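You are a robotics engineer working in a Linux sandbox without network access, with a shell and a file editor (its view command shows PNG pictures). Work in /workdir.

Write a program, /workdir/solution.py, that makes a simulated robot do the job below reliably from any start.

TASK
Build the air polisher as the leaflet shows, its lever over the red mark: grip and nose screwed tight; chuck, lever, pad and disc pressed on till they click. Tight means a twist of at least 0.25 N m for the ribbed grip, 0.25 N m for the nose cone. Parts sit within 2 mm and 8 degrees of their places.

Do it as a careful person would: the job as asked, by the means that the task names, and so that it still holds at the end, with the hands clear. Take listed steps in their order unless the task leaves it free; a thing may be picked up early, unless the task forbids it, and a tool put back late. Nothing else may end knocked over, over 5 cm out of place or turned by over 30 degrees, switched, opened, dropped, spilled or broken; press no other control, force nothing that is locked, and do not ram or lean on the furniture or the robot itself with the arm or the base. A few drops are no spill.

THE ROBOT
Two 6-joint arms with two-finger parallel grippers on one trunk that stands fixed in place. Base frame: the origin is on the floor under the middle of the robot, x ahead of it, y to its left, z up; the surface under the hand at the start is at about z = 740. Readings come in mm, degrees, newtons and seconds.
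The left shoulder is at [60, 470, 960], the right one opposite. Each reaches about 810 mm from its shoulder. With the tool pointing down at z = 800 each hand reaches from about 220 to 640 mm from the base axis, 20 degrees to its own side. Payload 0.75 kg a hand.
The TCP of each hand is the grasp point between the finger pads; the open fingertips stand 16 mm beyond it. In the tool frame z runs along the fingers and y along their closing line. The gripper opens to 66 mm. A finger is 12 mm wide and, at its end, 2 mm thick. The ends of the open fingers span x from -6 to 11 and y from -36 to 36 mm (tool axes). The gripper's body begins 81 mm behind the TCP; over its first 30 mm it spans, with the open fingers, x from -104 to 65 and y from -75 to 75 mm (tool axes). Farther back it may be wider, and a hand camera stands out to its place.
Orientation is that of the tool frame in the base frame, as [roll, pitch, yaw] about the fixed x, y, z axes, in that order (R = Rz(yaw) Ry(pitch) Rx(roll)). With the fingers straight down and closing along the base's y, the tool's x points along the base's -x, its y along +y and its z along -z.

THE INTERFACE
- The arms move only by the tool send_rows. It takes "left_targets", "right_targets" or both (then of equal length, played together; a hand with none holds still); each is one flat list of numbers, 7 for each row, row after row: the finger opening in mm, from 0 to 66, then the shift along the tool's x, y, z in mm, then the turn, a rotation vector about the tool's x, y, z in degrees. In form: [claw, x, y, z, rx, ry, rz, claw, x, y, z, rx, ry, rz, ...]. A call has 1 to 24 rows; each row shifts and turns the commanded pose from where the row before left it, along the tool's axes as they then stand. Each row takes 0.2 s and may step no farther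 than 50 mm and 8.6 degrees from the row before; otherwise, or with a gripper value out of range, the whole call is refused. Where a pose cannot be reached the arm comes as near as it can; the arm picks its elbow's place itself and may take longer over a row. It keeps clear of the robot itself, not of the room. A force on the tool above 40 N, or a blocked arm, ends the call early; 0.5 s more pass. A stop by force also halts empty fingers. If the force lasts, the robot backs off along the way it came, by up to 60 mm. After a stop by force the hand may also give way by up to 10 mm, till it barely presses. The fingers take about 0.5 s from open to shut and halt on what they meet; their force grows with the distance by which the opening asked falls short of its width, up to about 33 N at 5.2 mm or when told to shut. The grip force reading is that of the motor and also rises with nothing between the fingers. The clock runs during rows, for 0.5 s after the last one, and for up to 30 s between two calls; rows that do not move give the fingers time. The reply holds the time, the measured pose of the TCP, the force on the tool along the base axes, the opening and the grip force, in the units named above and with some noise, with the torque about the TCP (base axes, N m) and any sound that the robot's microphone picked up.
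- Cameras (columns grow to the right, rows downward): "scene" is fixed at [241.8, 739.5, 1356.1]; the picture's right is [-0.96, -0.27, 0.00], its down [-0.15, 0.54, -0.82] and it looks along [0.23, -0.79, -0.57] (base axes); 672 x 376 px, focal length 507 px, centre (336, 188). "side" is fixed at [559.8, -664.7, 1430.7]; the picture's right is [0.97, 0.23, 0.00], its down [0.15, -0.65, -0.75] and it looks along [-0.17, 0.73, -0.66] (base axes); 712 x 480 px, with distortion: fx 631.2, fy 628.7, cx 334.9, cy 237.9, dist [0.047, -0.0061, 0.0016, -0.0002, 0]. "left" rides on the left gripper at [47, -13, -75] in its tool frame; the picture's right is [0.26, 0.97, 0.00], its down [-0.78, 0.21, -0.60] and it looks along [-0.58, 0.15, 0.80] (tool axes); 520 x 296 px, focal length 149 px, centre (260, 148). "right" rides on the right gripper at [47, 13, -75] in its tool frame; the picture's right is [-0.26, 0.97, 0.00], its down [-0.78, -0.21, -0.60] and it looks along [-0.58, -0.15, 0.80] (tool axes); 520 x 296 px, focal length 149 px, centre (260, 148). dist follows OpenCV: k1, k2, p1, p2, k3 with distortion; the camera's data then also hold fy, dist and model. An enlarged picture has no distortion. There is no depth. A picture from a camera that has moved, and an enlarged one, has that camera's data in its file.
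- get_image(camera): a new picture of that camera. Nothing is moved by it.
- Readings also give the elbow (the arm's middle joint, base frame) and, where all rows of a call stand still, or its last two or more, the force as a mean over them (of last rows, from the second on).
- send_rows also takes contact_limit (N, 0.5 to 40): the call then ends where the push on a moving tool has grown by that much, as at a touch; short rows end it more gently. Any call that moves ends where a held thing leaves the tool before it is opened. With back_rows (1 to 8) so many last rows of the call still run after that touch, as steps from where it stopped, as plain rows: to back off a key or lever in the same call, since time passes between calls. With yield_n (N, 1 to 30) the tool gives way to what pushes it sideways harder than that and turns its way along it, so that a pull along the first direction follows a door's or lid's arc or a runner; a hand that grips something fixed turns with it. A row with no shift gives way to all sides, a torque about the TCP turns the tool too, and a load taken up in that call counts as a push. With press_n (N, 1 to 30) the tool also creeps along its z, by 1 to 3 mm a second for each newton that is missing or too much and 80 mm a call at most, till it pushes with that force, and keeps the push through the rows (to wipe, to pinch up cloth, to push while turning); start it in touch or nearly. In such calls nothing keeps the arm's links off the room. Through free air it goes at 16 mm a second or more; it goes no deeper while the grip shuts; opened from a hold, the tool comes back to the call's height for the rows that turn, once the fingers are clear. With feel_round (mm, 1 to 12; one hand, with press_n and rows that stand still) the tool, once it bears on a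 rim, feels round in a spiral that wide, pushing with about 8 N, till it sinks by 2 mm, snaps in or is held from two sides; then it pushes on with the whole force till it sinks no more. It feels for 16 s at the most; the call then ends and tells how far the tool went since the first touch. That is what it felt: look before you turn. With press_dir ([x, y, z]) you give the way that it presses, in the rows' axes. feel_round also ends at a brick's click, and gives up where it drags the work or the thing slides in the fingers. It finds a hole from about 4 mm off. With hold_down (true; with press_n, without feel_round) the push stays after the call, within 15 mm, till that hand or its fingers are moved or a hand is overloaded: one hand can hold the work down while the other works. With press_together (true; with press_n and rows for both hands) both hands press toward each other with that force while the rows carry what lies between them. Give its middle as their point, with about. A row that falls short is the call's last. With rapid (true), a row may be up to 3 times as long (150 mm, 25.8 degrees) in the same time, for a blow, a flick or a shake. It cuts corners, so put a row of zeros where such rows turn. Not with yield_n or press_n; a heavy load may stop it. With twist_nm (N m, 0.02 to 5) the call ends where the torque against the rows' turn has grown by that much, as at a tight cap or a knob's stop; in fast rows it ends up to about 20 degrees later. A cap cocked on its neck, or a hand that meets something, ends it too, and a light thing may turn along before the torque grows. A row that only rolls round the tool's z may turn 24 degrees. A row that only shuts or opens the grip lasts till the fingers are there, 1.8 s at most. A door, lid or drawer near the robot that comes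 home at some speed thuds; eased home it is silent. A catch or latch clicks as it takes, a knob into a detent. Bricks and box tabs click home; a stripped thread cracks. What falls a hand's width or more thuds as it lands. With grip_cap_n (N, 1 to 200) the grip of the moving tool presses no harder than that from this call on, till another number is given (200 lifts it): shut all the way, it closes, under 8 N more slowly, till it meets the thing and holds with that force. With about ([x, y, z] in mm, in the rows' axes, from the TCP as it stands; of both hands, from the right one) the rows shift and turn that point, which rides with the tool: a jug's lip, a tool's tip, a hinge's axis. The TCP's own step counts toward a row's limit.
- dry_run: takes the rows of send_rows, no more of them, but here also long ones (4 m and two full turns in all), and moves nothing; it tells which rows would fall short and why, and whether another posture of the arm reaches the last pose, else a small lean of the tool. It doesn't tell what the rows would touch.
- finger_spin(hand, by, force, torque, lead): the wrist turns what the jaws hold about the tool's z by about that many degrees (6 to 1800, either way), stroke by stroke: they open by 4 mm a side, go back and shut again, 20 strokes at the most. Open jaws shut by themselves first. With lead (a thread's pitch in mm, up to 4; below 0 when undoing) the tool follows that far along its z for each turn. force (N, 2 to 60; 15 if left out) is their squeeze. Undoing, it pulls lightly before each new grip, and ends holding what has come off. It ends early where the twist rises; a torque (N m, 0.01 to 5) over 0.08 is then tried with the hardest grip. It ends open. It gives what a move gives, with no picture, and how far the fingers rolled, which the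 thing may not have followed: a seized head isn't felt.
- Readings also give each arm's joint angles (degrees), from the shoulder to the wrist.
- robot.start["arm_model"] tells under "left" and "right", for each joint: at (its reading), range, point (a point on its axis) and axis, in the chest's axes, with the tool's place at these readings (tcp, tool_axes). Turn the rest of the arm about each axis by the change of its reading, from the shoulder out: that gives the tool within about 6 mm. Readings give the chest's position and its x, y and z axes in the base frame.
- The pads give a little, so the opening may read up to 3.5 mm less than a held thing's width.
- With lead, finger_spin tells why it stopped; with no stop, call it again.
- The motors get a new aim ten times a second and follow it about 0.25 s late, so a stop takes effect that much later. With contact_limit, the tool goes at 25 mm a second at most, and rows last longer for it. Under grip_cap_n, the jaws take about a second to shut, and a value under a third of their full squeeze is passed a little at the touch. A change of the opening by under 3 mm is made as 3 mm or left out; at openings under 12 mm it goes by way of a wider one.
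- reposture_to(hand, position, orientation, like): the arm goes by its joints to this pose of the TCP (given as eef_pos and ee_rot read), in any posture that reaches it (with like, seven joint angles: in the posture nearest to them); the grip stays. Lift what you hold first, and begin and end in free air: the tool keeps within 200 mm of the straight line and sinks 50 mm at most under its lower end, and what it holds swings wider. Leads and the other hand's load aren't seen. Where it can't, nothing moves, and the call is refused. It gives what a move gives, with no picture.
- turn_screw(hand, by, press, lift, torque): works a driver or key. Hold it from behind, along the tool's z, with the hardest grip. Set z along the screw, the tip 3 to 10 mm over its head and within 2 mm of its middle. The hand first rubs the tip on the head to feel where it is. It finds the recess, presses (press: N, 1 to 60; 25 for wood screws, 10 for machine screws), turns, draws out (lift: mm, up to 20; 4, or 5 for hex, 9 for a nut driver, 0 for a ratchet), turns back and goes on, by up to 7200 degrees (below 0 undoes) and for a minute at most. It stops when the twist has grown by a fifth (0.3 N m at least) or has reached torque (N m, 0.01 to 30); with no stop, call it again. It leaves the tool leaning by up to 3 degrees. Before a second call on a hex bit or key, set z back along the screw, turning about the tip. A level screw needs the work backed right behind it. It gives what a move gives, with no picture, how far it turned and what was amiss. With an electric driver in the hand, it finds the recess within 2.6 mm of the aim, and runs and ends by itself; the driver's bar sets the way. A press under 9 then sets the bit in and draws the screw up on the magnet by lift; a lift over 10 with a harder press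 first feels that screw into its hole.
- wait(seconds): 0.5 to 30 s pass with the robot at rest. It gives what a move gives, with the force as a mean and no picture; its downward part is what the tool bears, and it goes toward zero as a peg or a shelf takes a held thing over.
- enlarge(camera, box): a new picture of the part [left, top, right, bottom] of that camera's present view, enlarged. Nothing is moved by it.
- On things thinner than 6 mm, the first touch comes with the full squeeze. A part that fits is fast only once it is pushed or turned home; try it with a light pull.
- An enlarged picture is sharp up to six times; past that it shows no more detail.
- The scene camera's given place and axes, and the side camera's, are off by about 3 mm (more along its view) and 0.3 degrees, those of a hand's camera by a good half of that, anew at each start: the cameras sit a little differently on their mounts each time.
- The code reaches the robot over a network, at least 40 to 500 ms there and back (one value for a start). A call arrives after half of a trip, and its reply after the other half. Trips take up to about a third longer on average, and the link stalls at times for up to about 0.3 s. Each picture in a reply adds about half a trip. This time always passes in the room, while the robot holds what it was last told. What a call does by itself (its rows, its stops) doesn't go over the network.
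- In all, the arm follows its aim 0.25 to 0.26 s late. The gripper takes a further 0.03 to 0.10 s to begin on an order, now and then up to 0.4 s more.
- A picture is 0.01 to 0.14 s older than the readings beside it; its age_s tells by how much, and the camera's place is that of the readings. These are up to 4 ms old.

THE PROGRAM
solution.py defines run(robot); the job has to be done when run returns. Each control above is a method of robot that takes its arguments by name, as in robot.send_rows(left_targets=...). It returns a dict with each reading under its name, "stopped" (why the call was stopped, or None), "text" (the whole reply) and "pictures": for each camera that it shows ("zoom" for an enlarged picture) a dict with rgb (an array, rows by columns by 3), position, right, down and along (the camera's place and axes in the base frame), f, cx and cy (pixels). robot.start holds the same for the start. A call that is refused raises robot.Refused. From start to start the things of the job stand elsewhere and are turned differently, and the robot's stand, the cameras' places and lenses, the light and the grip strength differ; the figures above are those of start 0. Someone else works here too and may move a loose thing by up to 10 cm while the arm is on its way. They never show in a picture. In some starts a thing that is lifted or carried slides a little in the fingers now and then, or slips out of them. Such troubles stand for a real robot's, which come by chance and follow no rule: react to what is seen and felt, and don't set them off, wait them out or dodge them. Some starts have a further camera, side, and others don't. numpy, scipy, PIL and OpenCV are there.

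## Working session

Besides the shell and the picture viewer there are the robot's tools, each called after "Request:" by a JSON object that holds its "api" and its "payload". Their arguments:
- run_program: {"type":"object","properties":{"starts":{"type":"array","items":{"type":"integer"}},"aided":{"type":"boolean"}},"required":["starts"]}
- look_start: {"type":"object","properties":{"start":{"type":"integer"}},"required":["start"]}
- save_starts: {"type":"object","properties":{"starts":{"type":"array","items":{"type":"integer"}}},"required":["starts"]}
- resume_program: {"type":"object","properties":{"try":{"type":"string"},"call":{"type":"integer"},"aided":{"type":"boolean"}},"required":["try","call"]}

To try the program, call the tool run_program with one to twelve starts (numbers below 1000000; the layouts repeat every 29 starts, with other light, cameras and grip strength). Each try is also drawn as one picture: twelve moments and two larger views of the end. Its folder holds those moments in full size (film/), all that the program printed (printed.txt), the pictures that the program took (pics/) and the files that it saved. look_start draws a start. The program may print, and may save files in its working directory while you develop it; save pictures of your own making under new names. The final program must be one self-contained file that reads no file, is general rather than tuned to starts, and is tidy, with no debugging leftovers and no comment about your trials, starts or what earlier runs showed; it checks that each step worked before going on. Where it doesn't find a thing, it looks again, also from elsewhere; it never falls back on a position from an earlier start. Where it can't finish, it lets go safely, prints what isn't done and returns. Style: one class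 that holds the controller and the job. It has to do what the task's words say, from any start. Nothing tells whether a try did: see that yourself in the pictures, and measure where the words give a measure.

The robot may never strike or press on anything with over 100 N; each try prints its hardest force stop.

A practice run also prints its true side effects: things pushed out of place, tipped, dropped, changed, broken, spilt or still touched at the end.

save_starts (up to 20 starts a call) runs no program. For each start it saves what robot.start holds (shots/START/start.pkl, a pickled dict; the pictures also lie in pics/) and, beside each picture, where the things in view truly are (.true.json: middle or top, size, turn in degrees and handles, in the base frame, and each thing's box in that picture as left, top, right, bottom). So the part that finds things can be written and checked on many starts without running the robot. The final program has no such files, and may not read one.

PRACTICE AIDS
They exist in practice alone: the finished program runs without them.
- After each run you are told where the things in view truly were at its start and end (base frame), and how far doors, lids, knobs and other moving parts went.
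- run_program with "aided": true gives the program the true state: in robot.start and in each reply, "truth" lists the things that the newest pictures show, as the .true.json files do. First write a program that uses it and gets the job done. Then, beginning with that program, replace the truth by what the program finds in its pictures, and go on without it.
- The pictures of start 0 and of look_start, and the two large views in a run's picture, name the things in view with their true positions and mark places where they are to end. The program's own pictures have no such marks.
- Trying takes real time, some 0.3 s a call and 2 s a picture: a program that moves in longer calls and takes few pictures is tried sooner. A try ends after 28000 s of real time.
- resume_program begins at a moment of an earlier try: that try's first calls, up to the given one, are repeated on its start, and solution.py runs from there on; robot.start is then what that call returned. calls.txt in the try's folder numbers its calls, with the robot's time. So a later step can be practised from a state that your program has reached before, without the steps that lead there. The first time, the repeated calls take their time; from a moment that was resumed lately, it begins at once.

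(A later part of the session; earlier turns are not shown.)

```bash
cd /workdir; ls; wc -l src/*.py dev/harness.py; cat mk.sh; cat src/a_geom.py
```

```text
__pycache__
dev
mk.sh
ov.sh
pics
runs
shots
solution.py
src
start0
  116 src/a_geom.py
  131 src/b_shapes.py
   87 src/c_parts.py
  256 src/d_sight.py
   40 src/e_chain.py
   31 src/f_plan.py
  489 src/g_robot.py
   66 dev/harness.py
 1216 total
#!/bin/bash
# mk.sh UNTIL [RESUME-snapshot] [extra file]
cd /workdir
cat src/[a-g]_*.py dev/harness.py > solution.py
echo "UNTIL='$1'; RESUME='$2'" >> solution.py
[ -n "$3" ] && cat $3 >> solution.py
python -m py_compile solution.py
[ -n "$2" ] && python -c "
import pickle; print('call',pickle.load(open('$2','rb'))[0])"
exit 0
"""Builds the air polisher with two soft arms.

Every part has an edge model. The models are fitted to the camera pictures, which gives the true
places of hands and parts; the arms are then steered by those places, not by their own readings.
Units are mm, N and radians, unless a name or a comment says degrees.
"""
from types import SimpleNamespace

import cv2
import numpy as np
from scipy.spatial import ConvexHull
from scipy.spatial.transform import Rotation

DEG = np.pi / 180
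UP = np.array([0.0, 0.0, 1.0])


# ---------------------------------------------------------------- poses

def turn(vector):
    return cv2.Rodrigues(np.asarray(vector, float))[0]


def turn_of(matrix):
    return Rotation.from_matrix(matrix[:3, :3]).as_rotvec()


def square(axes):
    """The rotation nearest to rounded axes."""
    left, _, right = np.linalg.svd(np.asarray(axes, float))
    return left @ right


def pose(position=(0, 0, 0), rotation=None, yaw=0.0):
    matrix = np.eye(4)
    matrix[:3, :3] = turn(UP * yaw) if rotation is None else rotation
    matrix[:3, 3] = position
    return matrix


def inverse(matrix):
    return pose(-matrix[:3, :3].T @ matrix[:3, 3], matrix[:3, :3].T)


def carry(matrix, points):
    return np.asarray(points, float) @ matrix[:3, :3].T + matrix[:3, 3]


def step_of(twist):
    return pose(twist[:3], turn(twist[3:]))


def twist_between(first, second):
    """The shift and turn that lead from one pose to the other, along the axes of the first."""
    relative = inverse(first) @ second
    return np.concatenate([relative[:3, 3], turn_of(relative)])


def shifted(matrix, shift):
    return pose(matrix[:3, 3] + shift, matrix[:3, :3])


def yaw_of(matrix):
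    return np.arctan2(matrix[1, 0] - matrix[0, 1], matrix[0, 0] + matrix[1, 1])


def tilt_of(matrix):
    return np.arccos(np.clip(matrix[2, 2], -1, 1))


def wrap(angle, period=2 * np.pi):
    return (angle + period / 2) % period - period / 2


def heading(angle):
    return np.array([np.cos(angle), np.sin(angle), 0.0])


def leaning(azimuth, lean):
    """Tool axes with a level closing line and the fingers leaning out toward the azimuth."""
    along = heading(azimuth) * np.sin(lean) - UP * np.cos(lean)
    closing = heading(azimuth + np.pi / 2)
    return np.stack([np.cross(closing, along), closing, along], axis=1)


def spread(shift, angle, about=None):
    """A pose covariance from standard deviations in mm and degrees, about a pose within the thing."""
    sigma = np.concatenate([np.broadcast_to(shift, 3), np.broadcast_to(angle, 3) * DEG])
    about = np.eye(4) if about is None else about
    axes = about[:3, :3]
    root = np.block([[axes, np.cross(about[:3, 3], axes.T).T], [np.zeros((3, 3)), axes]]) * np.maximum(sigma, 1e-4)
    return root @ root.T


def between(first, second, share):
    rotation = first[:3, :3] @ turn(share * turn_of(first[:3, :3].T @ second[:3, :3]))
    return pose(first[:3, 3] + share * (second[:3, 3] - first[:3, 3]), rotation)


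def picture_pose(picture):
    return pose(picture["position"], square(np.transpose([picture["right"], picture["down"], picture["along"]])))


def read_pose(reply, hand):
    return pose(reply[hand + "_eef_pos"], Rotation.from_euler("xyz", reply[hand + "_ee_rot"], degrees=True).as_matrix())


def distance_to(point, start, end):
    share = np.clip((point - start) @ (end - start) / max((end - start) @ (end - start), 1e-9), 0, 1)
    return np.linalg.norm(start + share * (end - start) - point)


def unit(vectors):
    return vectors / np.maximum(np.linalg.norm(vectors, axis=-1, keepdims=True), 1e-9)
```

```bash
cd /workdir; cat src/b_shapes.py src/c_parts.py
```

```text
# ---------------------------------------------------------------- shapes

SPACING = 0.6


def piece(curves=(), flanks=(), bands=(), hulls=()):
    """Curves and flanks are looked for in pictures; bands and hulls hide what lies behind them."""
    return SimpleNamespace(curves=list(curves), flanks=list(flanks), bands=list(bands), hulls=list(hulls))


def arc(radius, z, outward=(0, 1), centre=(0, 0)):
    angle = np.linspace(0, 2 * np.pi, int(2 * np.pi * radius / SPACING), endpoint=False)
    radial = np.stack([np.cos(angle), np.sin(angle), 0 * angle], axis=1)
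    return radial * radius + (*centre, z), np.cross(UP, radial), radial * outward[0] + UP * outward[1]


def segment(start, end, outward):
    start, end = np.asarray(start, float), np.asarray(end, float)
    count = max(2, int(np.linalg.norm(end - start) / SPACING))
    points = start + np.outer((np.arange(count) + 0.5) / count, end - start)
    return points, np.tile(unit(end - start), (count, 1)), np.tile(unit(np.asarray(outward, float)), (count, 1))


def lathe(profile, plain=(), unseen=()):
    """A turned body from its (radius, z) corners, counter-clockwise.

    Corners listed in plain show no edge, and neither do the outlines that begin at those in unseen.
    """
    corners = np.array(profile, float)
    ahead = np.roll(corners, -1, axis=0)
    normals = unit((ahead - corners)[:, ::-1] * (1, -1))
    made = piece()
    for index, (corner, following) in enumerate(zip(corners, ahead)):
        if corner[0] > 0 and index not in plain:
            made.curves.append(arc(*corner, outward=unit(normals[index] + normals[index - 1])))
        if corner[0] > 0 or following[0] > 0:
            made.bands.append((*corner, *following))
        if normals[index, 0] > 0.5 and following[1] - corner[1] > 2 and index not in unseen:
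            made.flanks.append((*corner, *following))
    return made


def block(corners, seen=lambda start, end: True):
    """A convex body from its corners; seen picks the edges that show."""
    hull = ConvexHull(np.array(corners, float))
    made = piece(hulls=[np.unique(hull.equations.round(6), axis=0)])
    for face, neighbours in enumerate(hull.neighbors):
        for slot, other in enumerate(neighbours):
            normals = hull.equations[[face, other], :3]
            start, end = hull.points[np.delete(hull.simplices[face], slot)]
            if other > face and normals[0] @ normals[1] < 0.9 and seen(start, end):
                made.curves.append(segment(start, end, normals.sum(axis=0)))
    return made


def prism(outline, low, high, **options):
    return block([(x, y, z) for x, y in outline for z in (low, high)], **options)


def rectangle(x0, x1, y0, y1):
    return [(x0, y0), (x1, y0), (x1, y1), (x0, y1)]


def hexagon(flats, centre=(0, 0), start=0.0):
    return [centre + heading(start + k * np.pi / 3)[:2] * flats / np.sqrt(3) for k in range(6)]


def mark(outline, z, closed=True):
    """Lines drawn on a face that looks up."""
    pairs = list(zip(outline, [*outline[1:], outline[0]]))[:None if closed else -1]
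    return piece([segment((*start, z), (*end, z), UP) for start, end in pairs])


def hole(radius, z, centre):
    return piece([arc(radius, z, centre=centre)])


def shape(*pieces):
    curves = [curve for each in pieces for curve in each.curves]
    columns = [np.concatenate([np.zeros((0, 3))] + [curve[k] for curve in curves]) for k in range(3)]
    return SimpleNamespace(
        points=columns[0], tangents=columns[1], outward=columns[2],
        labels=np.repeat(np.arange(len(curves)), [len(curve[0]) for curve in curves]), curves=len(curves),
        flanks=[flank for each in pieces for flank in each.flanks],
        bands=np.array([band for each in pieces for band in each.bands]).reshape(-1, 4),
        hulls=[hull for each in pieces for hull in each.hulls])


def outline_of(form, eye):
    """Points, tangents, outward directions and curve numbers of all edges, for an eye in the shape's frame."""
    found = [(form.points, form.tangents, form.outward, form.labels)]
    for index, (r0, z0, r1, z1) in enumerate(form.flanks):
        slope = (r1 - r0) / (z1 - z0)
        cosine = (r0 + slope * (eye[2] - z0)) / max(np.hypot(*eye[:2]), 1e-6)
        for side in (-1, 1) if abs(cosine) < 1 else ():
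            radial = heading(np.arctan2(eye[1], eye[0]) + side * np.arccos(cosine))
            line = segment(radial * r0 + UP * z0, radial * r1 + UP * z1, radial - UP * slope)
            found.append((*line, np.full(len(line[0]), form.curves + index)))
    return [np.concatenate(column) for column in zip(*found)]


def hides(form, points, eye):
    """Whether the shape lies between each point and the eye (all in the shape's frame)."""
    rays = eye - points
    hidden = np.zeros(len(points), bool)
    with np.errstate(all="ignore"):
        for planes in form.hulls:
            rate = rays @ planes[:, :3].T
            reach = -(points @ planes[:, :3].T + planes[:, 3]) / rate
            enter = np.where(rate < 0, reach, 0).max(axis=1)
            hidden |= np.maximum(enter, 0) < np.minimum(np.where(rate >= 0, reach, 1).min(axis=1), 1)
        if len(form.bands):
            flat = (rays[:, :2] ** 2).sum(axis=1)
            lead = (rays[:, :2] * points[:, :2]).sum(axis=1)
            square = (points[:, :2] ** 2).sum(axis=1)
            near = np.flatnonzero(square - lead ** 2 / flat < form.bands[:, 0].max() ** 2)
            flat, lead, square, z, climb = (each[near, None] for each in (flat, lead, square, points[:, 2], rays[:, 2]))
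            r0, z0, r1, z1 = form.bands.T
            slope = (r1 - r0) / np.where(z1 == z0, 1, z1 - z0)
            radius = r0 + slope * (z - z0)
            a, b, c = flat - (slope * climb) ** 2, lead - radius * slope * climb, square - radius ** 2
            t = (z0 - z) / climb
            span = np.sqrt(square + 2 * t * lead + t * t * flat)
            hit = (z1 == z0) & (t > 0) & (t < 1) & ((span - r0) * (span - r1) <= 0)
            for sign in (-1, 1):
                t = (-b + sign * np.sqrt(b * b - a * c)) / a
                hit |= (z1 != z0) & (t > 0) & (t < 1) & ((z + t * climb - z0) * (z + t * climb - z1) <= 0)
            hidden[near] |= hit.any(axis=1)
    return hidden


# ---------------------------------------------------------------- the kit

TABLE = 740.0
BOARD_TOP = 16.0


def upper(level):
    return lambda start, end: max(start[2], end[2]) > level


def rotor_slots():
    lines = []
    for quarter in range(4):
        place = pose(yaw=quarter * np.pi / 2)
        slot = carry(place, [(14.6, -1.8, 0), (5.8, -1.8, 0), (5.8, 1.8, 0), (14.6, 1.8, 0)])[:, :2]
        lines.append(mark(list(slot), 40, closed=False))
        lines.append(piece([segment(*carry(place, [(14.9, y, 1), (14.9, y, 38.5)]), place[:3, 0]) for y in (-1.8, 1.8)]))
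    return lines


def lever_bar(low, high, shift_low, shift_high, half, thick):
    return block([(shift + x, y, z) for shift, z in ((shift_low, low), (shift_high, high))
                  for x in (-thick, thick) for y in (-half, half)], lambda start, end: start[2] != end[2] or start[2] > 50)


def finger_edges(side):
    lines = [((7.2, 0, 16), (-0.7, -0.05, 15.65)), ((-2.5, 0.15, 13.4), (-22.9, 5.9, -43.6)),
             ((0.7, 2.2, -4.5), (-15.5, 6.65, -49.9)), ((8.3, 2.95, 14.5), (15.7, 19.1, -22.7))]
    return shape(piece([segment(*(np.array(line) * (1, side, 1)), UP) for line in lines]))


def finger_body(side):
    """A little more than the finger hides: its blade, and its knuckle with the carriage."""
    blade = [(x, y, 16.8) for x in (-2.5, 9) for y in (-0.6, 2.9)] + [(20.4, 4.8, -39), (20, 27.2, -39)]
    blade += [(x, y, -58) for x in (-30, 20) for y in (6.5, 28)]
    knuckle = [(x, y, z) for x, z in ((19, -39), (24.5, -47), (24.5, -58), (24, -81), (-25, -81), (-25, -58)) for y in (6, 28.5)]
    return shape(*[block(np.array(corners) * (1, side, 1), lambda start, end: False) for corners in (blade, knuckle)])


BOLTS = [(x, y) for x in (-33, 33) for y in (-39, 39)]
SHAPES = {
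    "palm": shape(prism(rectangle(-60, 65, -75, 75), -190, -90, seen=lambda start, end: False)),
    "board": shape(prism(rectangle(-105, 105, -100, 100), -BOARD_TOP, 0)),
    "fixture": shape(
        prism(rectangle(-44, 44, -50, 50), 0, 7.7, seen=upper(1)),
        lathe([(0, 8), (27, 8), (27, 27.1), (26, 28), (0, 28)], plain=(3,)),
        mark(hexagon(24.6, start=np.pi / 6), 28), mark([(-29, 0), (-42, -9), (-42, 9)], 8),
        *[prism(hexagon(8.0, bolt, np.pi / 6), 9, 13, seen=upper(10)) for bolt in BOLTS]),
    "tail": shape(
        lathe([(0, 0), (27.9, 0), (27.9, 14.8), (23.9, 15), (23.9, 30.2), (23.1, 31.2), (11.2, 31), (11.2, 27.2), (0, 27.2)], plain=(3, 4)),
        prism(hexagon(24.0, start=np.pi / 6), -22, 0),
        prism(rectangle(-42.8, -26, -8.9, 8.9), 0, 14.9), mark(rectangle(-38.5, -33.5, -5, 5), 15), hole(2.5, 31.1, (20, 0))),
    "ring": shape(lathe([(24.5, 0), (28.2, 0), (28.2, 8), (24.5, 7.8)])),
    "pin": shape(lathe([(0, 0), (1.5, 0), (2.5, 1), (2.5, 69), (1.5, 70), (0, 70)], plain=(1, 2, 3))),
    "bearing": shape(lathe([(4.2, 0), (11, 0), (11, 11.2), (10.2, 12), (4.8, 12), (4.2, 11.3)], plain=(3, 4)),
                     hole(9.2, 12, (0, 0)), hole(6.3, 12, (0, 0))),
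    "plate": shape(lathe([(11.5, 0), (23.9, 0), (23.9, 7.7), (11.5, 7.6)]), hole(2.7, 8, (20, 0))),
    "rotor": shape(lathe([(0, -11), (3, -11), (4, -10), (4, 0), (14.9, 0), (14.9, 39.6), (4, 40), (4, 89.5), (2.8, 91), (0, 91)],
                         plain=(1, 2, 3, 7)), *rotor_slots()),
    "cylinder": shape(lathe([(0, 0), (23.9, 0), (23.9, 40), (0, 40)]), hole(18.5, 40, (-1.5, 0)), hole(2.7, 40, (20, 0))),
    "vane": shape(prism(rectangle(-4.6, 4.6, -1.5, 1.5), 0, 39)),
    "spacer": shape(lathe([(4.3, 0), (8, 0), (8, 15.7), (4.3, 15.7)])),
    "grip": shape(lathe([(25.2, 0), (28.2, 0), (28.1, 76), (25.4, 76.1)])),
    "nose": shape(lathe([(0, 0), (24.5, 0), (24.5, 9), (28.2, 9), (28.2, 21), (14, 30.2), (8.7, 30.2), (8.7, 20), (0, 20)], plain=(7,), unseen=(4,))),
    "lever": shape(lever_bar(-10, 0, 0, 0, 4.5, 2), lever_bar(0, 17, 0, 0, 6.5, 2), lever_bar(17, 69.5, 0, -8.6, 6.5, 2)),
    "chuck": shape(lathe([(0, 0), (9, 0), (9, 16), (10, 16), (10, 28), (4, 28), (4, 16), (0, 16)], plain=(7,))),
    "pad": shape(lathe([(0, -10), (3.5, -10), (3.5, 0), (8, 0), (8, 14), (23, 14), (23, 19.8), (6, 19.8), (6, 13), (0, 13)])),
    "disc": shape(lathe([(0, 0), (6, 0), (6, 9), (25.3, 9), (25.3, 16.3), (24, 18.2), (0, 18.2)])),
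}

# Where the parts stand on their boards: shape, x, y, z of the shape's origin, and turn in degrees.
BOARDS = {
    "left": {
        "pin": ("pin", 77, -70, -12, 0), "rotor": ("rotor", 73, -12, 0, 0), "cylinder": ("cylinder", 75, 62, 0, 0),
        "lower bearing": ("bearing", -77, -12, 0, 0), "upper bearing": ("bearing", -23, -12, 0, 0),
        "spacer": ("spacer", 23, -12, 0, 0),
        "lower plate": ("plate", -75, 62, 0, 0), "upper plate": ("plate", -1, 62, 0, 0),
        **{f"vane {k + 1}": ("vane", -77 + 36 * k, -70.5, -11, -90) for k in range(4)},
    },
    "right": {
        "tail": ("tail", -62.7, 65, 11, 0), "ring": ("ring", -75, -75, 0, 0), "grip": ("grip", 77, -71, 0, 0),
        "nose": ("nose", 13, 25, 0, 0), "chuck": ("chuck", -67, -6, 0, 0), "disc": ("disc", 0, -69, 0, 0),
        "pad": ("pad", 77, 13, 0, 0), "lever": ("lever", 79, 77, 0, 0),
    },
}
```

```bash
cd /workdir; cat src/d_sight.py src/e_chain.py src/f_plan.py
```

```text
# ---------------------------------------------------------------- fitting shapes to pictures

BINS = 8


def frame(name, local, parent=None, form=None):
    """A rigid thing: its pose in its parent, and its shape if it has one."""
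    return SimpleNamespace(name=name, local=local, parent=parent, form=form, slot=None)


def world(thing):
    return thing.local if thing.parent is None else world(thing.parent) @ thing.local


def lineage(thing):
    return [] if thing is None else [thing] + lineage(thing.parent)


def among(thing, things):
    return any(thing is each for each in things)


def count_of(samples):
    return sum(len(sample.points) for sample in samples)


def view_of(picture, camera):
    """A picture made ready for fitting: colour gradients, and edge strength by direction."""
    image = cv2.GaussianBlur(np.asarray(picture["rgb"], np.float32), (0, 0), 0.9)
    gx, gy = (cv2.Sobel(image, cv2.CV_32F, *order, scale=0.125) for order in ((1, 0), (0, 1)))
    xx, yy, xy = ((a * b).mean(axis=2) for a, b in ((gx, gx), (gy, gy), (gx, gy)))
    floor = 0.7 + 1.5 * np.sqrt(np.median(xx + yy)) + 0.012 * cv2.blur(image.mean(axis=2), (7, 7))
    tensor = np.dstack([xx - yy, 2 * xy]) / (floor ** 2)[..., None]
    return SimpleNamespace(camera=camera, f=float(picture["f"]), rgb=picture["rgb"], gx=gx, gy=gy, floor=floor,
                           centre=np.array([picture["cx"], picture["cy"]]) - 0.5, size=np.array(image.shape[1::-1]),
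                           tensor=tensor, maps={})


def edge_maps(view, blur):
    """For each direction, how near each pixel is to an edge of that direction."""
    if blur not in view.maps:
        layers = []
        for angle in np.arange(BINS) * 2 * np.pi / BINS:
            along = view.tensor @ np.float32([np.cos(angle), np.sin(angle)])
            power = np.maximum(2.5 * along - 1.5 * np.linalg.norm(view.tensor, axis=2), 0)
            layer = cv2.GaussianBlur(1 - 1 / np.sqrt(1 + 0.5 * power), (0, 0), blur)
            layers.append(layer - cv2.GaussianBlur(layer, (0, 0), 2 * blur + 3))
        view.maps[blur] = np.pad(np.array(layers) * np.hypot(1, blur / 1.5), ((0, 0), (1, 1), (1, 1)))
    return view.maps[blur]


def project(view, points):
    local = carry(inverse(world(view.camera)), points)
    return local[..., :2] / np.maximum(local[..., 2:], 1e-3) * view.f + view.centre, local[..., 2]


def ray_of(view, pixels):
    camera = world(view.camera)
    flat = (np.asarray(pixels, float) - view.centre) / view.f
    return camera[:3, 3], flat @ camera[:3, :2].T + camera[:3, 2]


def colour_at(view, point):
    """The mean colour around a point, as shares of red, green and blue."""
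    patch = cv2.getRectSubPix(np.float32(view.rgb), (3, 3), tuple(project(view, point)[0])).mean(axis=(0, 1))
    return patch / (patch.sum() + 1)


def visible_edges(view, things, covers, pitch=4.0, margin=0):
    """Samples, about pitch pixels apart, of those edges of the things that the view should show."""
    eye = world(view.camera)[:3, 3]
    samples = []
    for thing in things:
        place = world(thing)
        points, tangents, outward, labels = outline_of(thing.form, carry(inverse(place), eye))
        pixels, depth = project(view, carry(place, points))
        length = np.linalg.norm(project(view, carry(place, points + tangents * SPACING))[0] - pixels, axis=1)
        keep = (depth > 20) & (pixels > 2 - margin).all(axis=1) & (pixels < view.size - 3 + margin).all(axis=1)
        keep &= np.diff(np.floor(np.cumsum(np.minimum(length, pitch)) / pitch), prepend=0) > 0
        keep = np.flatnonzero(keep)
        lifted = carry(place, points + 0.25 * outward)
        for cover in [thing] + [each for each in covers if each is not thing]:
            if len(keep):
                back = inverse(world(cover))
                keep = keep[~hides(cover.form, carry(back, lifted[keep]), carry(back, eye))]
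        if len(keep):
            samples.append(SimpleNamespace(view=view, thing=thing, points=points[keep], tangents=tangents[keep],
                                           labels=labels[keep]))
    return samples


def linearise(sample, free):
    """Pixels, edge normals, depths, and how the pixels move with each free frame's twist."""
    view, place = sample.view, world(sample.thing)
    camera = world(view.camera)
    points = carry(place, sample.points)
    pixels, depth = project(view, points)
    flat = (pixels - view.centre) / view.f
    gain = (camera[:3, :2].T[None] - flat[:, :, None] * camera[:3, 2]) * (view.f / depth)[:, None, None]
    along = unit(np.einsum("nij,nj->ni", gain, sample.tangents @ place[:3, :3].T))
    jacobian = np.zeros((len(points), 2, 6 * len(free)))
    carried, seeing = lineage(sample.thing), lineage(view.camera)
    for index, thing in enumerate(free):
        sign = among(thing, carried) - among(thing, seeing)
        if sign:
            axes = world(thing)
            local = gain @ axes[:3, :3]
            jacobian[:, :, 6 * index:6 * index + 3] = sign * local
            jacobian[:, :, 6 * index + 3:6 * index + 6] = sign * np.cross(carry(inverse(axes), points)[:, None], local)
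    return pixels, along[:, ::-1] * (1, -1), depth, jacobian


def nearest_edges(view, pixels, normals, reach):
    """Along each normal: the offset of the likeliest edge in the picture and its strength (0 to 1)."""
    offsets = np.arange(-np.ceil(reach * 2 + 1.5), np.ceil(reach * 2 + 1.5) + 0.1, 0.5)
    tangents = normals[:, ::-1] * (1, -1)
    gx = gy = 0
    for slide in (-1.2, 1.2):
        spots = (pixels + slide * tangents)[:, None] + offsets[:, None] * normals[:, None]
        u, v = np.float32(spots[..., 0]), np.float32(spots[..., 1])
        gx = gx + 0.5 * cv2.remap(view.gx, u, v, cv2.INTER_CUBIC)
        gy = gy + 0.5 * cv2.remap(view.gy, u, v, cv2.INTER_CUBIC)
    across = ((gx * normals[:, :1, None] + gy * normals[:, 1:, None]) ** 2).mean(axis=2)
    along = ((gx * tangents[:, :1, None] + gy * tangents[:, 1:, None]) ** 2).mean(axis=2)
    floor = cv2.remap(view.floor, u, v, cv2.INTER_LINEAR, borderMode=cv2.BORDER_REPLICATE)
    strength = 1 - 1 / np.sqrt(1 + 0.5 * np.maximum(across - 4 * along, 0) / floor ** 2)
    size = np.sqrt(across)
    before, middle, after = size[:, :-2], size[:, 1:-1], size[:, 2:]
    peak = (middle > before) & (middle >= after)
    exact = offsets[1:-1] + 0.25 * (before - after) / np.minimum(before - 2 * middle + after, -1e-9)
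    strength = np.where(peak, strength[:, 1:-1], 0)
    best = np.argmax(strength * size[:, 1:-1] ** 0.25 * np.exp(-0.5 * (exact / reach) ** 2), axis=1)
    rows = np.arange(len(best))
    return np.where(strength[rows, best] > 0, exact[rows, best], 0), strength[rows, best]


def nudge(free, twists):
    for thing, twist in zip(free, np.reshape(twists, (-1, 6))):
        thing.local = thing.local @ step_of(twist)


def edge_noise(view, depth):
    """Pixels by which one sample may be off; neighbours err together, which the factor allows for."""
    return 2.5 * np.hypot(0.35, 0.1 * view.f / depth)


def refine(samples, free, priors, cov, reaches):
    """Gauss-Newton on the free frames, from their priors and the edges; gives the joint covariance."""
    stiffness = np.linalg.inv(cov)
    for reach in reaches:
        offset = np.concatenate([twist_between(prior, thing.local) for prior, thing in zip(priors, free)])
        rows = [(np.zeros((0, len(offset))), np.zeros(0), np.zeros(0), np.zeros(0))]
        for sample in samples:
            pixels, normals, depth, jacobian = linearise(sample, free)
            width = np.maximum(reach, 0.2 * sample.view.f / np.median(depth))
            gap, strength = nearest_edges(sample.view, pixels, normals, width)
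            rows.append((np.einsum("ni,nij->nj", normals, jacobian), gap,
                         strength / edge_noise(sample.view, depth) ** 2, np.full(len(gap), width)))
        slope, gap, trust, width = (np.concatenate(column) for column in zip(*rows))
        change = np.zeros(len(offset))
        for _ in range(3):
            weight = trust / (1 + ((gap - slope @ change) / (0.9 * width)) ** 2) ** 2
            normal = stiffness + slope.T @ (slope * weight[:, None])
            change = np.linalg.solve(normal, slope.T @ (weight * gap) - stiffness @ offset)
        nudge(free, change)
    return np.linalg.inv(normal)


def agreement(samples):
    """Per sample: how well an edge in the picture bears it out (0 to 1)."""
    scores = [np.zeros(0)]
    for sample in samples:
        pixels, normals, depth, _ = linearise(sample, [])
        width = max(1.0, 0.3 * sample.view.f / np.median(depth))
        gap, strength = nearest_edges(sample.view, pixels, normals, width)
        scores.append(strength * np.exp(-0.5 * (gap / width) ** 2))
    return np.concatenate(scores)


def search(samples, free, cov, tries=3):
    """Moves the free frames to where the samples of one view fit best, within their uncertainty."""
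    view = samples[0].view
    pixels, normals, _, jacobian = (np.concatenate(column) for column in zip(*(linearise(s, free) for s in samples)))
    every = slice(None, None, len(pixels) // 350 + 1)
    pixels, normals, jacobian = pixels[every], normals[every], jacobian[every]
    bins = np.rint(np.arctan2(normals[:, 1], normals[:, 0]) / np.pi * BINS).astype(int) % BINS
    root = np.linalg.cholesky(cov)
    moves = (jacobian @ root).reshape(2 * len(pixels), -1)
    _, sizes, modes = np.linalg.svd(moves / np.sqrt(len(pixels)), full_matrices=False)
    modes, sizes = modes[sizes > 0.4], sizes[sizes > 0.4]
    if not len(sizes):
        return
    moves = np.float32(moves @ modes.T)
    chance = np.random.default_rng(0)

    def merit(guesses, blur):
        spots = (np.float32(guesses) @ moves.T).reshape(len(guesses), -1, 2) + np.float32(pixels + 1.5)
        u, v = (np.clip(spots[..., k], 0, view.size[k] + 1).astype(np.int32) for k in (0, 1))
        return edge_maps(view, blur)[bins, v, u].mean(axis=1) - 0.002 * (guesses ** 2).sum(axis=1)

    blur = float(np.clip(np.rint(max(sizes[0] / 8, sizes[min(2, len(sizes) - 1)] / 3)), 2, 5))
    guesses = chance.standard_normal((5000, len(sizes))) * np.where(sizes > 0.5 * sizes[0], 1.6, 1.0)
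    guesses[0] = 0
    guesses = guesses[np.argsort(-merit(guesses, blur))]
    priors, results = [thing.local for thing in free], []
    for _ in range(tries):
        best = guesses[0]
        guesses = guesses[np.linalg.norm((guesses - best) * sizes, axis=1) > 2.5 * blur]
        for level in (blur, blur, 2.0, 2.0, 1.0, 1.0):
            crowd = best + chance.standard_normal((300, len(sizes))) * np.minimum(0.8 * level / sizes, 0.8)
            crowd[0] = best
            best = crowd[np.argsort(-merit(crowd, level))[:8]].mean(axis=0)
        nudge(free, root @ modes.T @ best)
        refine(samples, free, priors, cov, (3, 2, 1.5, 1))
        offset = np.concatenate([twist_between(prior, thing.local) for prior, thing in zip(priors, free)])
        doubt = 0.002 * (np.linalg.solve(root, offset) ** 2).sum()
        results.append((agreement(samples).mean() - doubt, [thing.local for thing in free]))
        for thing, prior in zip(free, priors):
            thing.local = prior
        if not len(guesses):
            break
    for thing, local in zip(free, max(results, key=lambda result: result[0])[1]):
        thing.local = local


def scan(view, root, things, centre, radius, yaws, keep=4):
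    """Likely poses of a frame with its things, level and within a radius of the centre, the best first."""
    back = inverse(world(view.camera))
    scale = view.f / max(carry(back, centre)[2], 80)
    blur = float(np.clip(np.rint(radius * scale / 60), 1, 3))
    stride = 1.3 * blur / scale
    ticks = np.arange(-radius, radius + stride, stride)
    shifts = np.stack(np.meshgrid(ticks, ticks, [0.0]), axis=-1).reshape(-1, 3)
    shifts = shifts[np.linalg.norm(shifts, axis=1) <= radius]
    layers, moved = edge_maps(view, blur), np.float32(shifts @ back[:3, :3].T)
    kept, parent, merits = root.local, np.eye(4) if root.parent is None else world(root.parent), []
    for yaw in yaws:
        root.local = inverse(parent) @ pose(centre, yaw=yaw)
        samples = visible_edges(view, things, things, margin=1000)
        points = np.concatenate([carry(back @ world(sample.thing), sample.points) for sample in samples])
        normals = np.concatenate([linearise(sample, [])[1] for sample in samples])
        every = slice(None, None, len(points) // 200 + 1)
        bins = np.rint(np.arctan2(normals[every, 1], normals[every, 0]) / np.pi * BINS).astype(int) % BINS
        x, y, z = (moved[:, None, k] + np.float32(points[every, k]) for k in range(3))
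        gain = np.float32(view.f) / np.maximum(z, 1)
        u, v = (np.clip(each * gain + np.float32(view.centre[k] + 1.5), 0, view.size[k] + 1).astype(np.int32)
                for k, each in enumerate((x, y)))
        merits.append(layers[bins, v, u].mean(axis=1))
    root.local, merits, found = kept, np.array(merits), []
    for _ in range(keep):
        row, column = np.unravel_index(np.argmax(merits), merits.shape)
        found.append(pose(centre + shifts[column], yaw=yaws[row]))
        merits[np.ix_(abs(wrap(yaws - yaws[row])) < 15 * DEG, np.linalg.norm(shifts - shifts[column], axis=1) < 4 * stride)] = -1
    return found


# ---------------------------------------------------------------- arm kinematics

JOINTS = [0, 1, 3, 4, 5, 6]


def chain_of(start, hand):
    """The arm's joint axes in the base frame, at the angles that its model gives."""
    model, chest = start["arm_model"][hand], pose(start["chest position"], square(np.transpose(start["chest axes"])))
    return SimpleNamespace(
        angles=np.array(model["at"])[JOINTS] * DEG, limits=np.array(model["range"])[JOINTS] * DEG,
        points=carry(chest, np.array(model["point"])[JOINTS]), axes=unit(np.array(model["axis"])[JOINTS] @ chest[:3, :3].T),
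        tool=chest @ pose(model["tcp"], square(np.transpose(model["tool_axes"]))))


def forward(chain, angles):
    """The tool's pose, and the twist along its own axes for a turn of each joint."""
    place, axes, points = np.eye(4), [], []
    for axis, point, change in zip(chain.axes, chain.points, angles - chain.angles):
        axes.append(place[:3, :3] @ axis)
        points.append(carry(place, point))
        rotation = turn(axis * change)
        place = place @ pose(point - rotation @ point, rotation)
    place = place @ chain.tool
    shifts = np.cross(axes, place[:3, 3] - np.array(points))
    return place, np.vstack([(shifts @ place[:3, :3]).T, (np.array(axes) @ place[:3, :3]).T])


def backward(chain, target, angles):
    """Joint angles for a pose, from nearby ones, and by how many mm they miss it."""
    scale = np.array([1, 1, 1, 200, 200, 200])
    for _ in range(40):
        place, jacobian = forward(chain, angles)
        gap, slope = twist_between(place, target) * scale, jacobian * scale[:, None]
        if np.linalg.norm(gap) < 0.005:
            break
        change = np.linalg.solve(slope.T @ slope + 4 * np.eye(6), slope.T @ gap)
        angles = angles + change * min(1, 0.4 / np.abs(change).max())
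    return angles, np.linalg.norm(gap)


# ---------------------------------------------------------------- the steps of the leaflet

TIP = np.array([3.5, 0, 12.5])
PAD = np.array([2.5, 0, 7.0])


def step(name, width, spot, held_at, base, seat, mates, free_yaw=True, let_go=0.0, across=None):
    """One part's way into the polisher.

    The jaws take it by width, with their spot at its point held_at; across is its axis between the jaws, if
    it has to be one. It ends at seat on the part base. On the way each mate, (its point, another part,
    that part's point), has to meet. It is let go at let_go over its seat.
    """
    return SimpleNamespace(name=name, width=width, spot=spot, held_at=np.array(held_at, float), base=base,
                           seat=pose(seat), mates=mates, free_yaw=free_yaw, let_go=let_go, across=across)


AXIS, PIN_HOLE = (0, 0, 0), (20, 0, 0)
PIN_TOP, SHAFT_TOP = ("pin", (0, 0, 70)), ("rotor", (0, 0, 91))
STEPS = {each.name: each for each in [
    step("tail", 47.8, TIP, (0, 0, 23), "fixture", (0, 0, 32), [((0, 0, -22), "fixture", (0, 0, 28))], False),
    step("lower bearing", 22, TIP, (0, 0, 10), "tail", (0, 0, 27), [(AXIS, "tail", (0, 0, 31))]),
    step("ring", 56.4, TIP, (0, 0, 6.6), "tail", (0, 0, 15), [(AXIS, "tail", (0, 0, 31))]),
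    step("pin", 5, PAD, (0, 0, 48), "tail", (20, 0, 17), [(AXIS, "tail", (20, 0, 31))]),
    step("lower plate", 47.8, TIP, (0, 0, 6.6), "tail", (0, 0, 31),
         [(PIN_HOLE, *PIN_TOP), (AXIS, "lower bearing", (0, 0, 12))], False),
    step("rotor", 8, PAD, (0, 0, 66), "tail", (0, 0, 39), [((0, 0, -11), "lower bearing", (0, 0, 12))], False),
    step("cylinder", 47.8, PAD, (0, 0, 30), "tail", (0, 0, 39), [(PIN_HOLE, *PIN_TOP)], False),
]}
```

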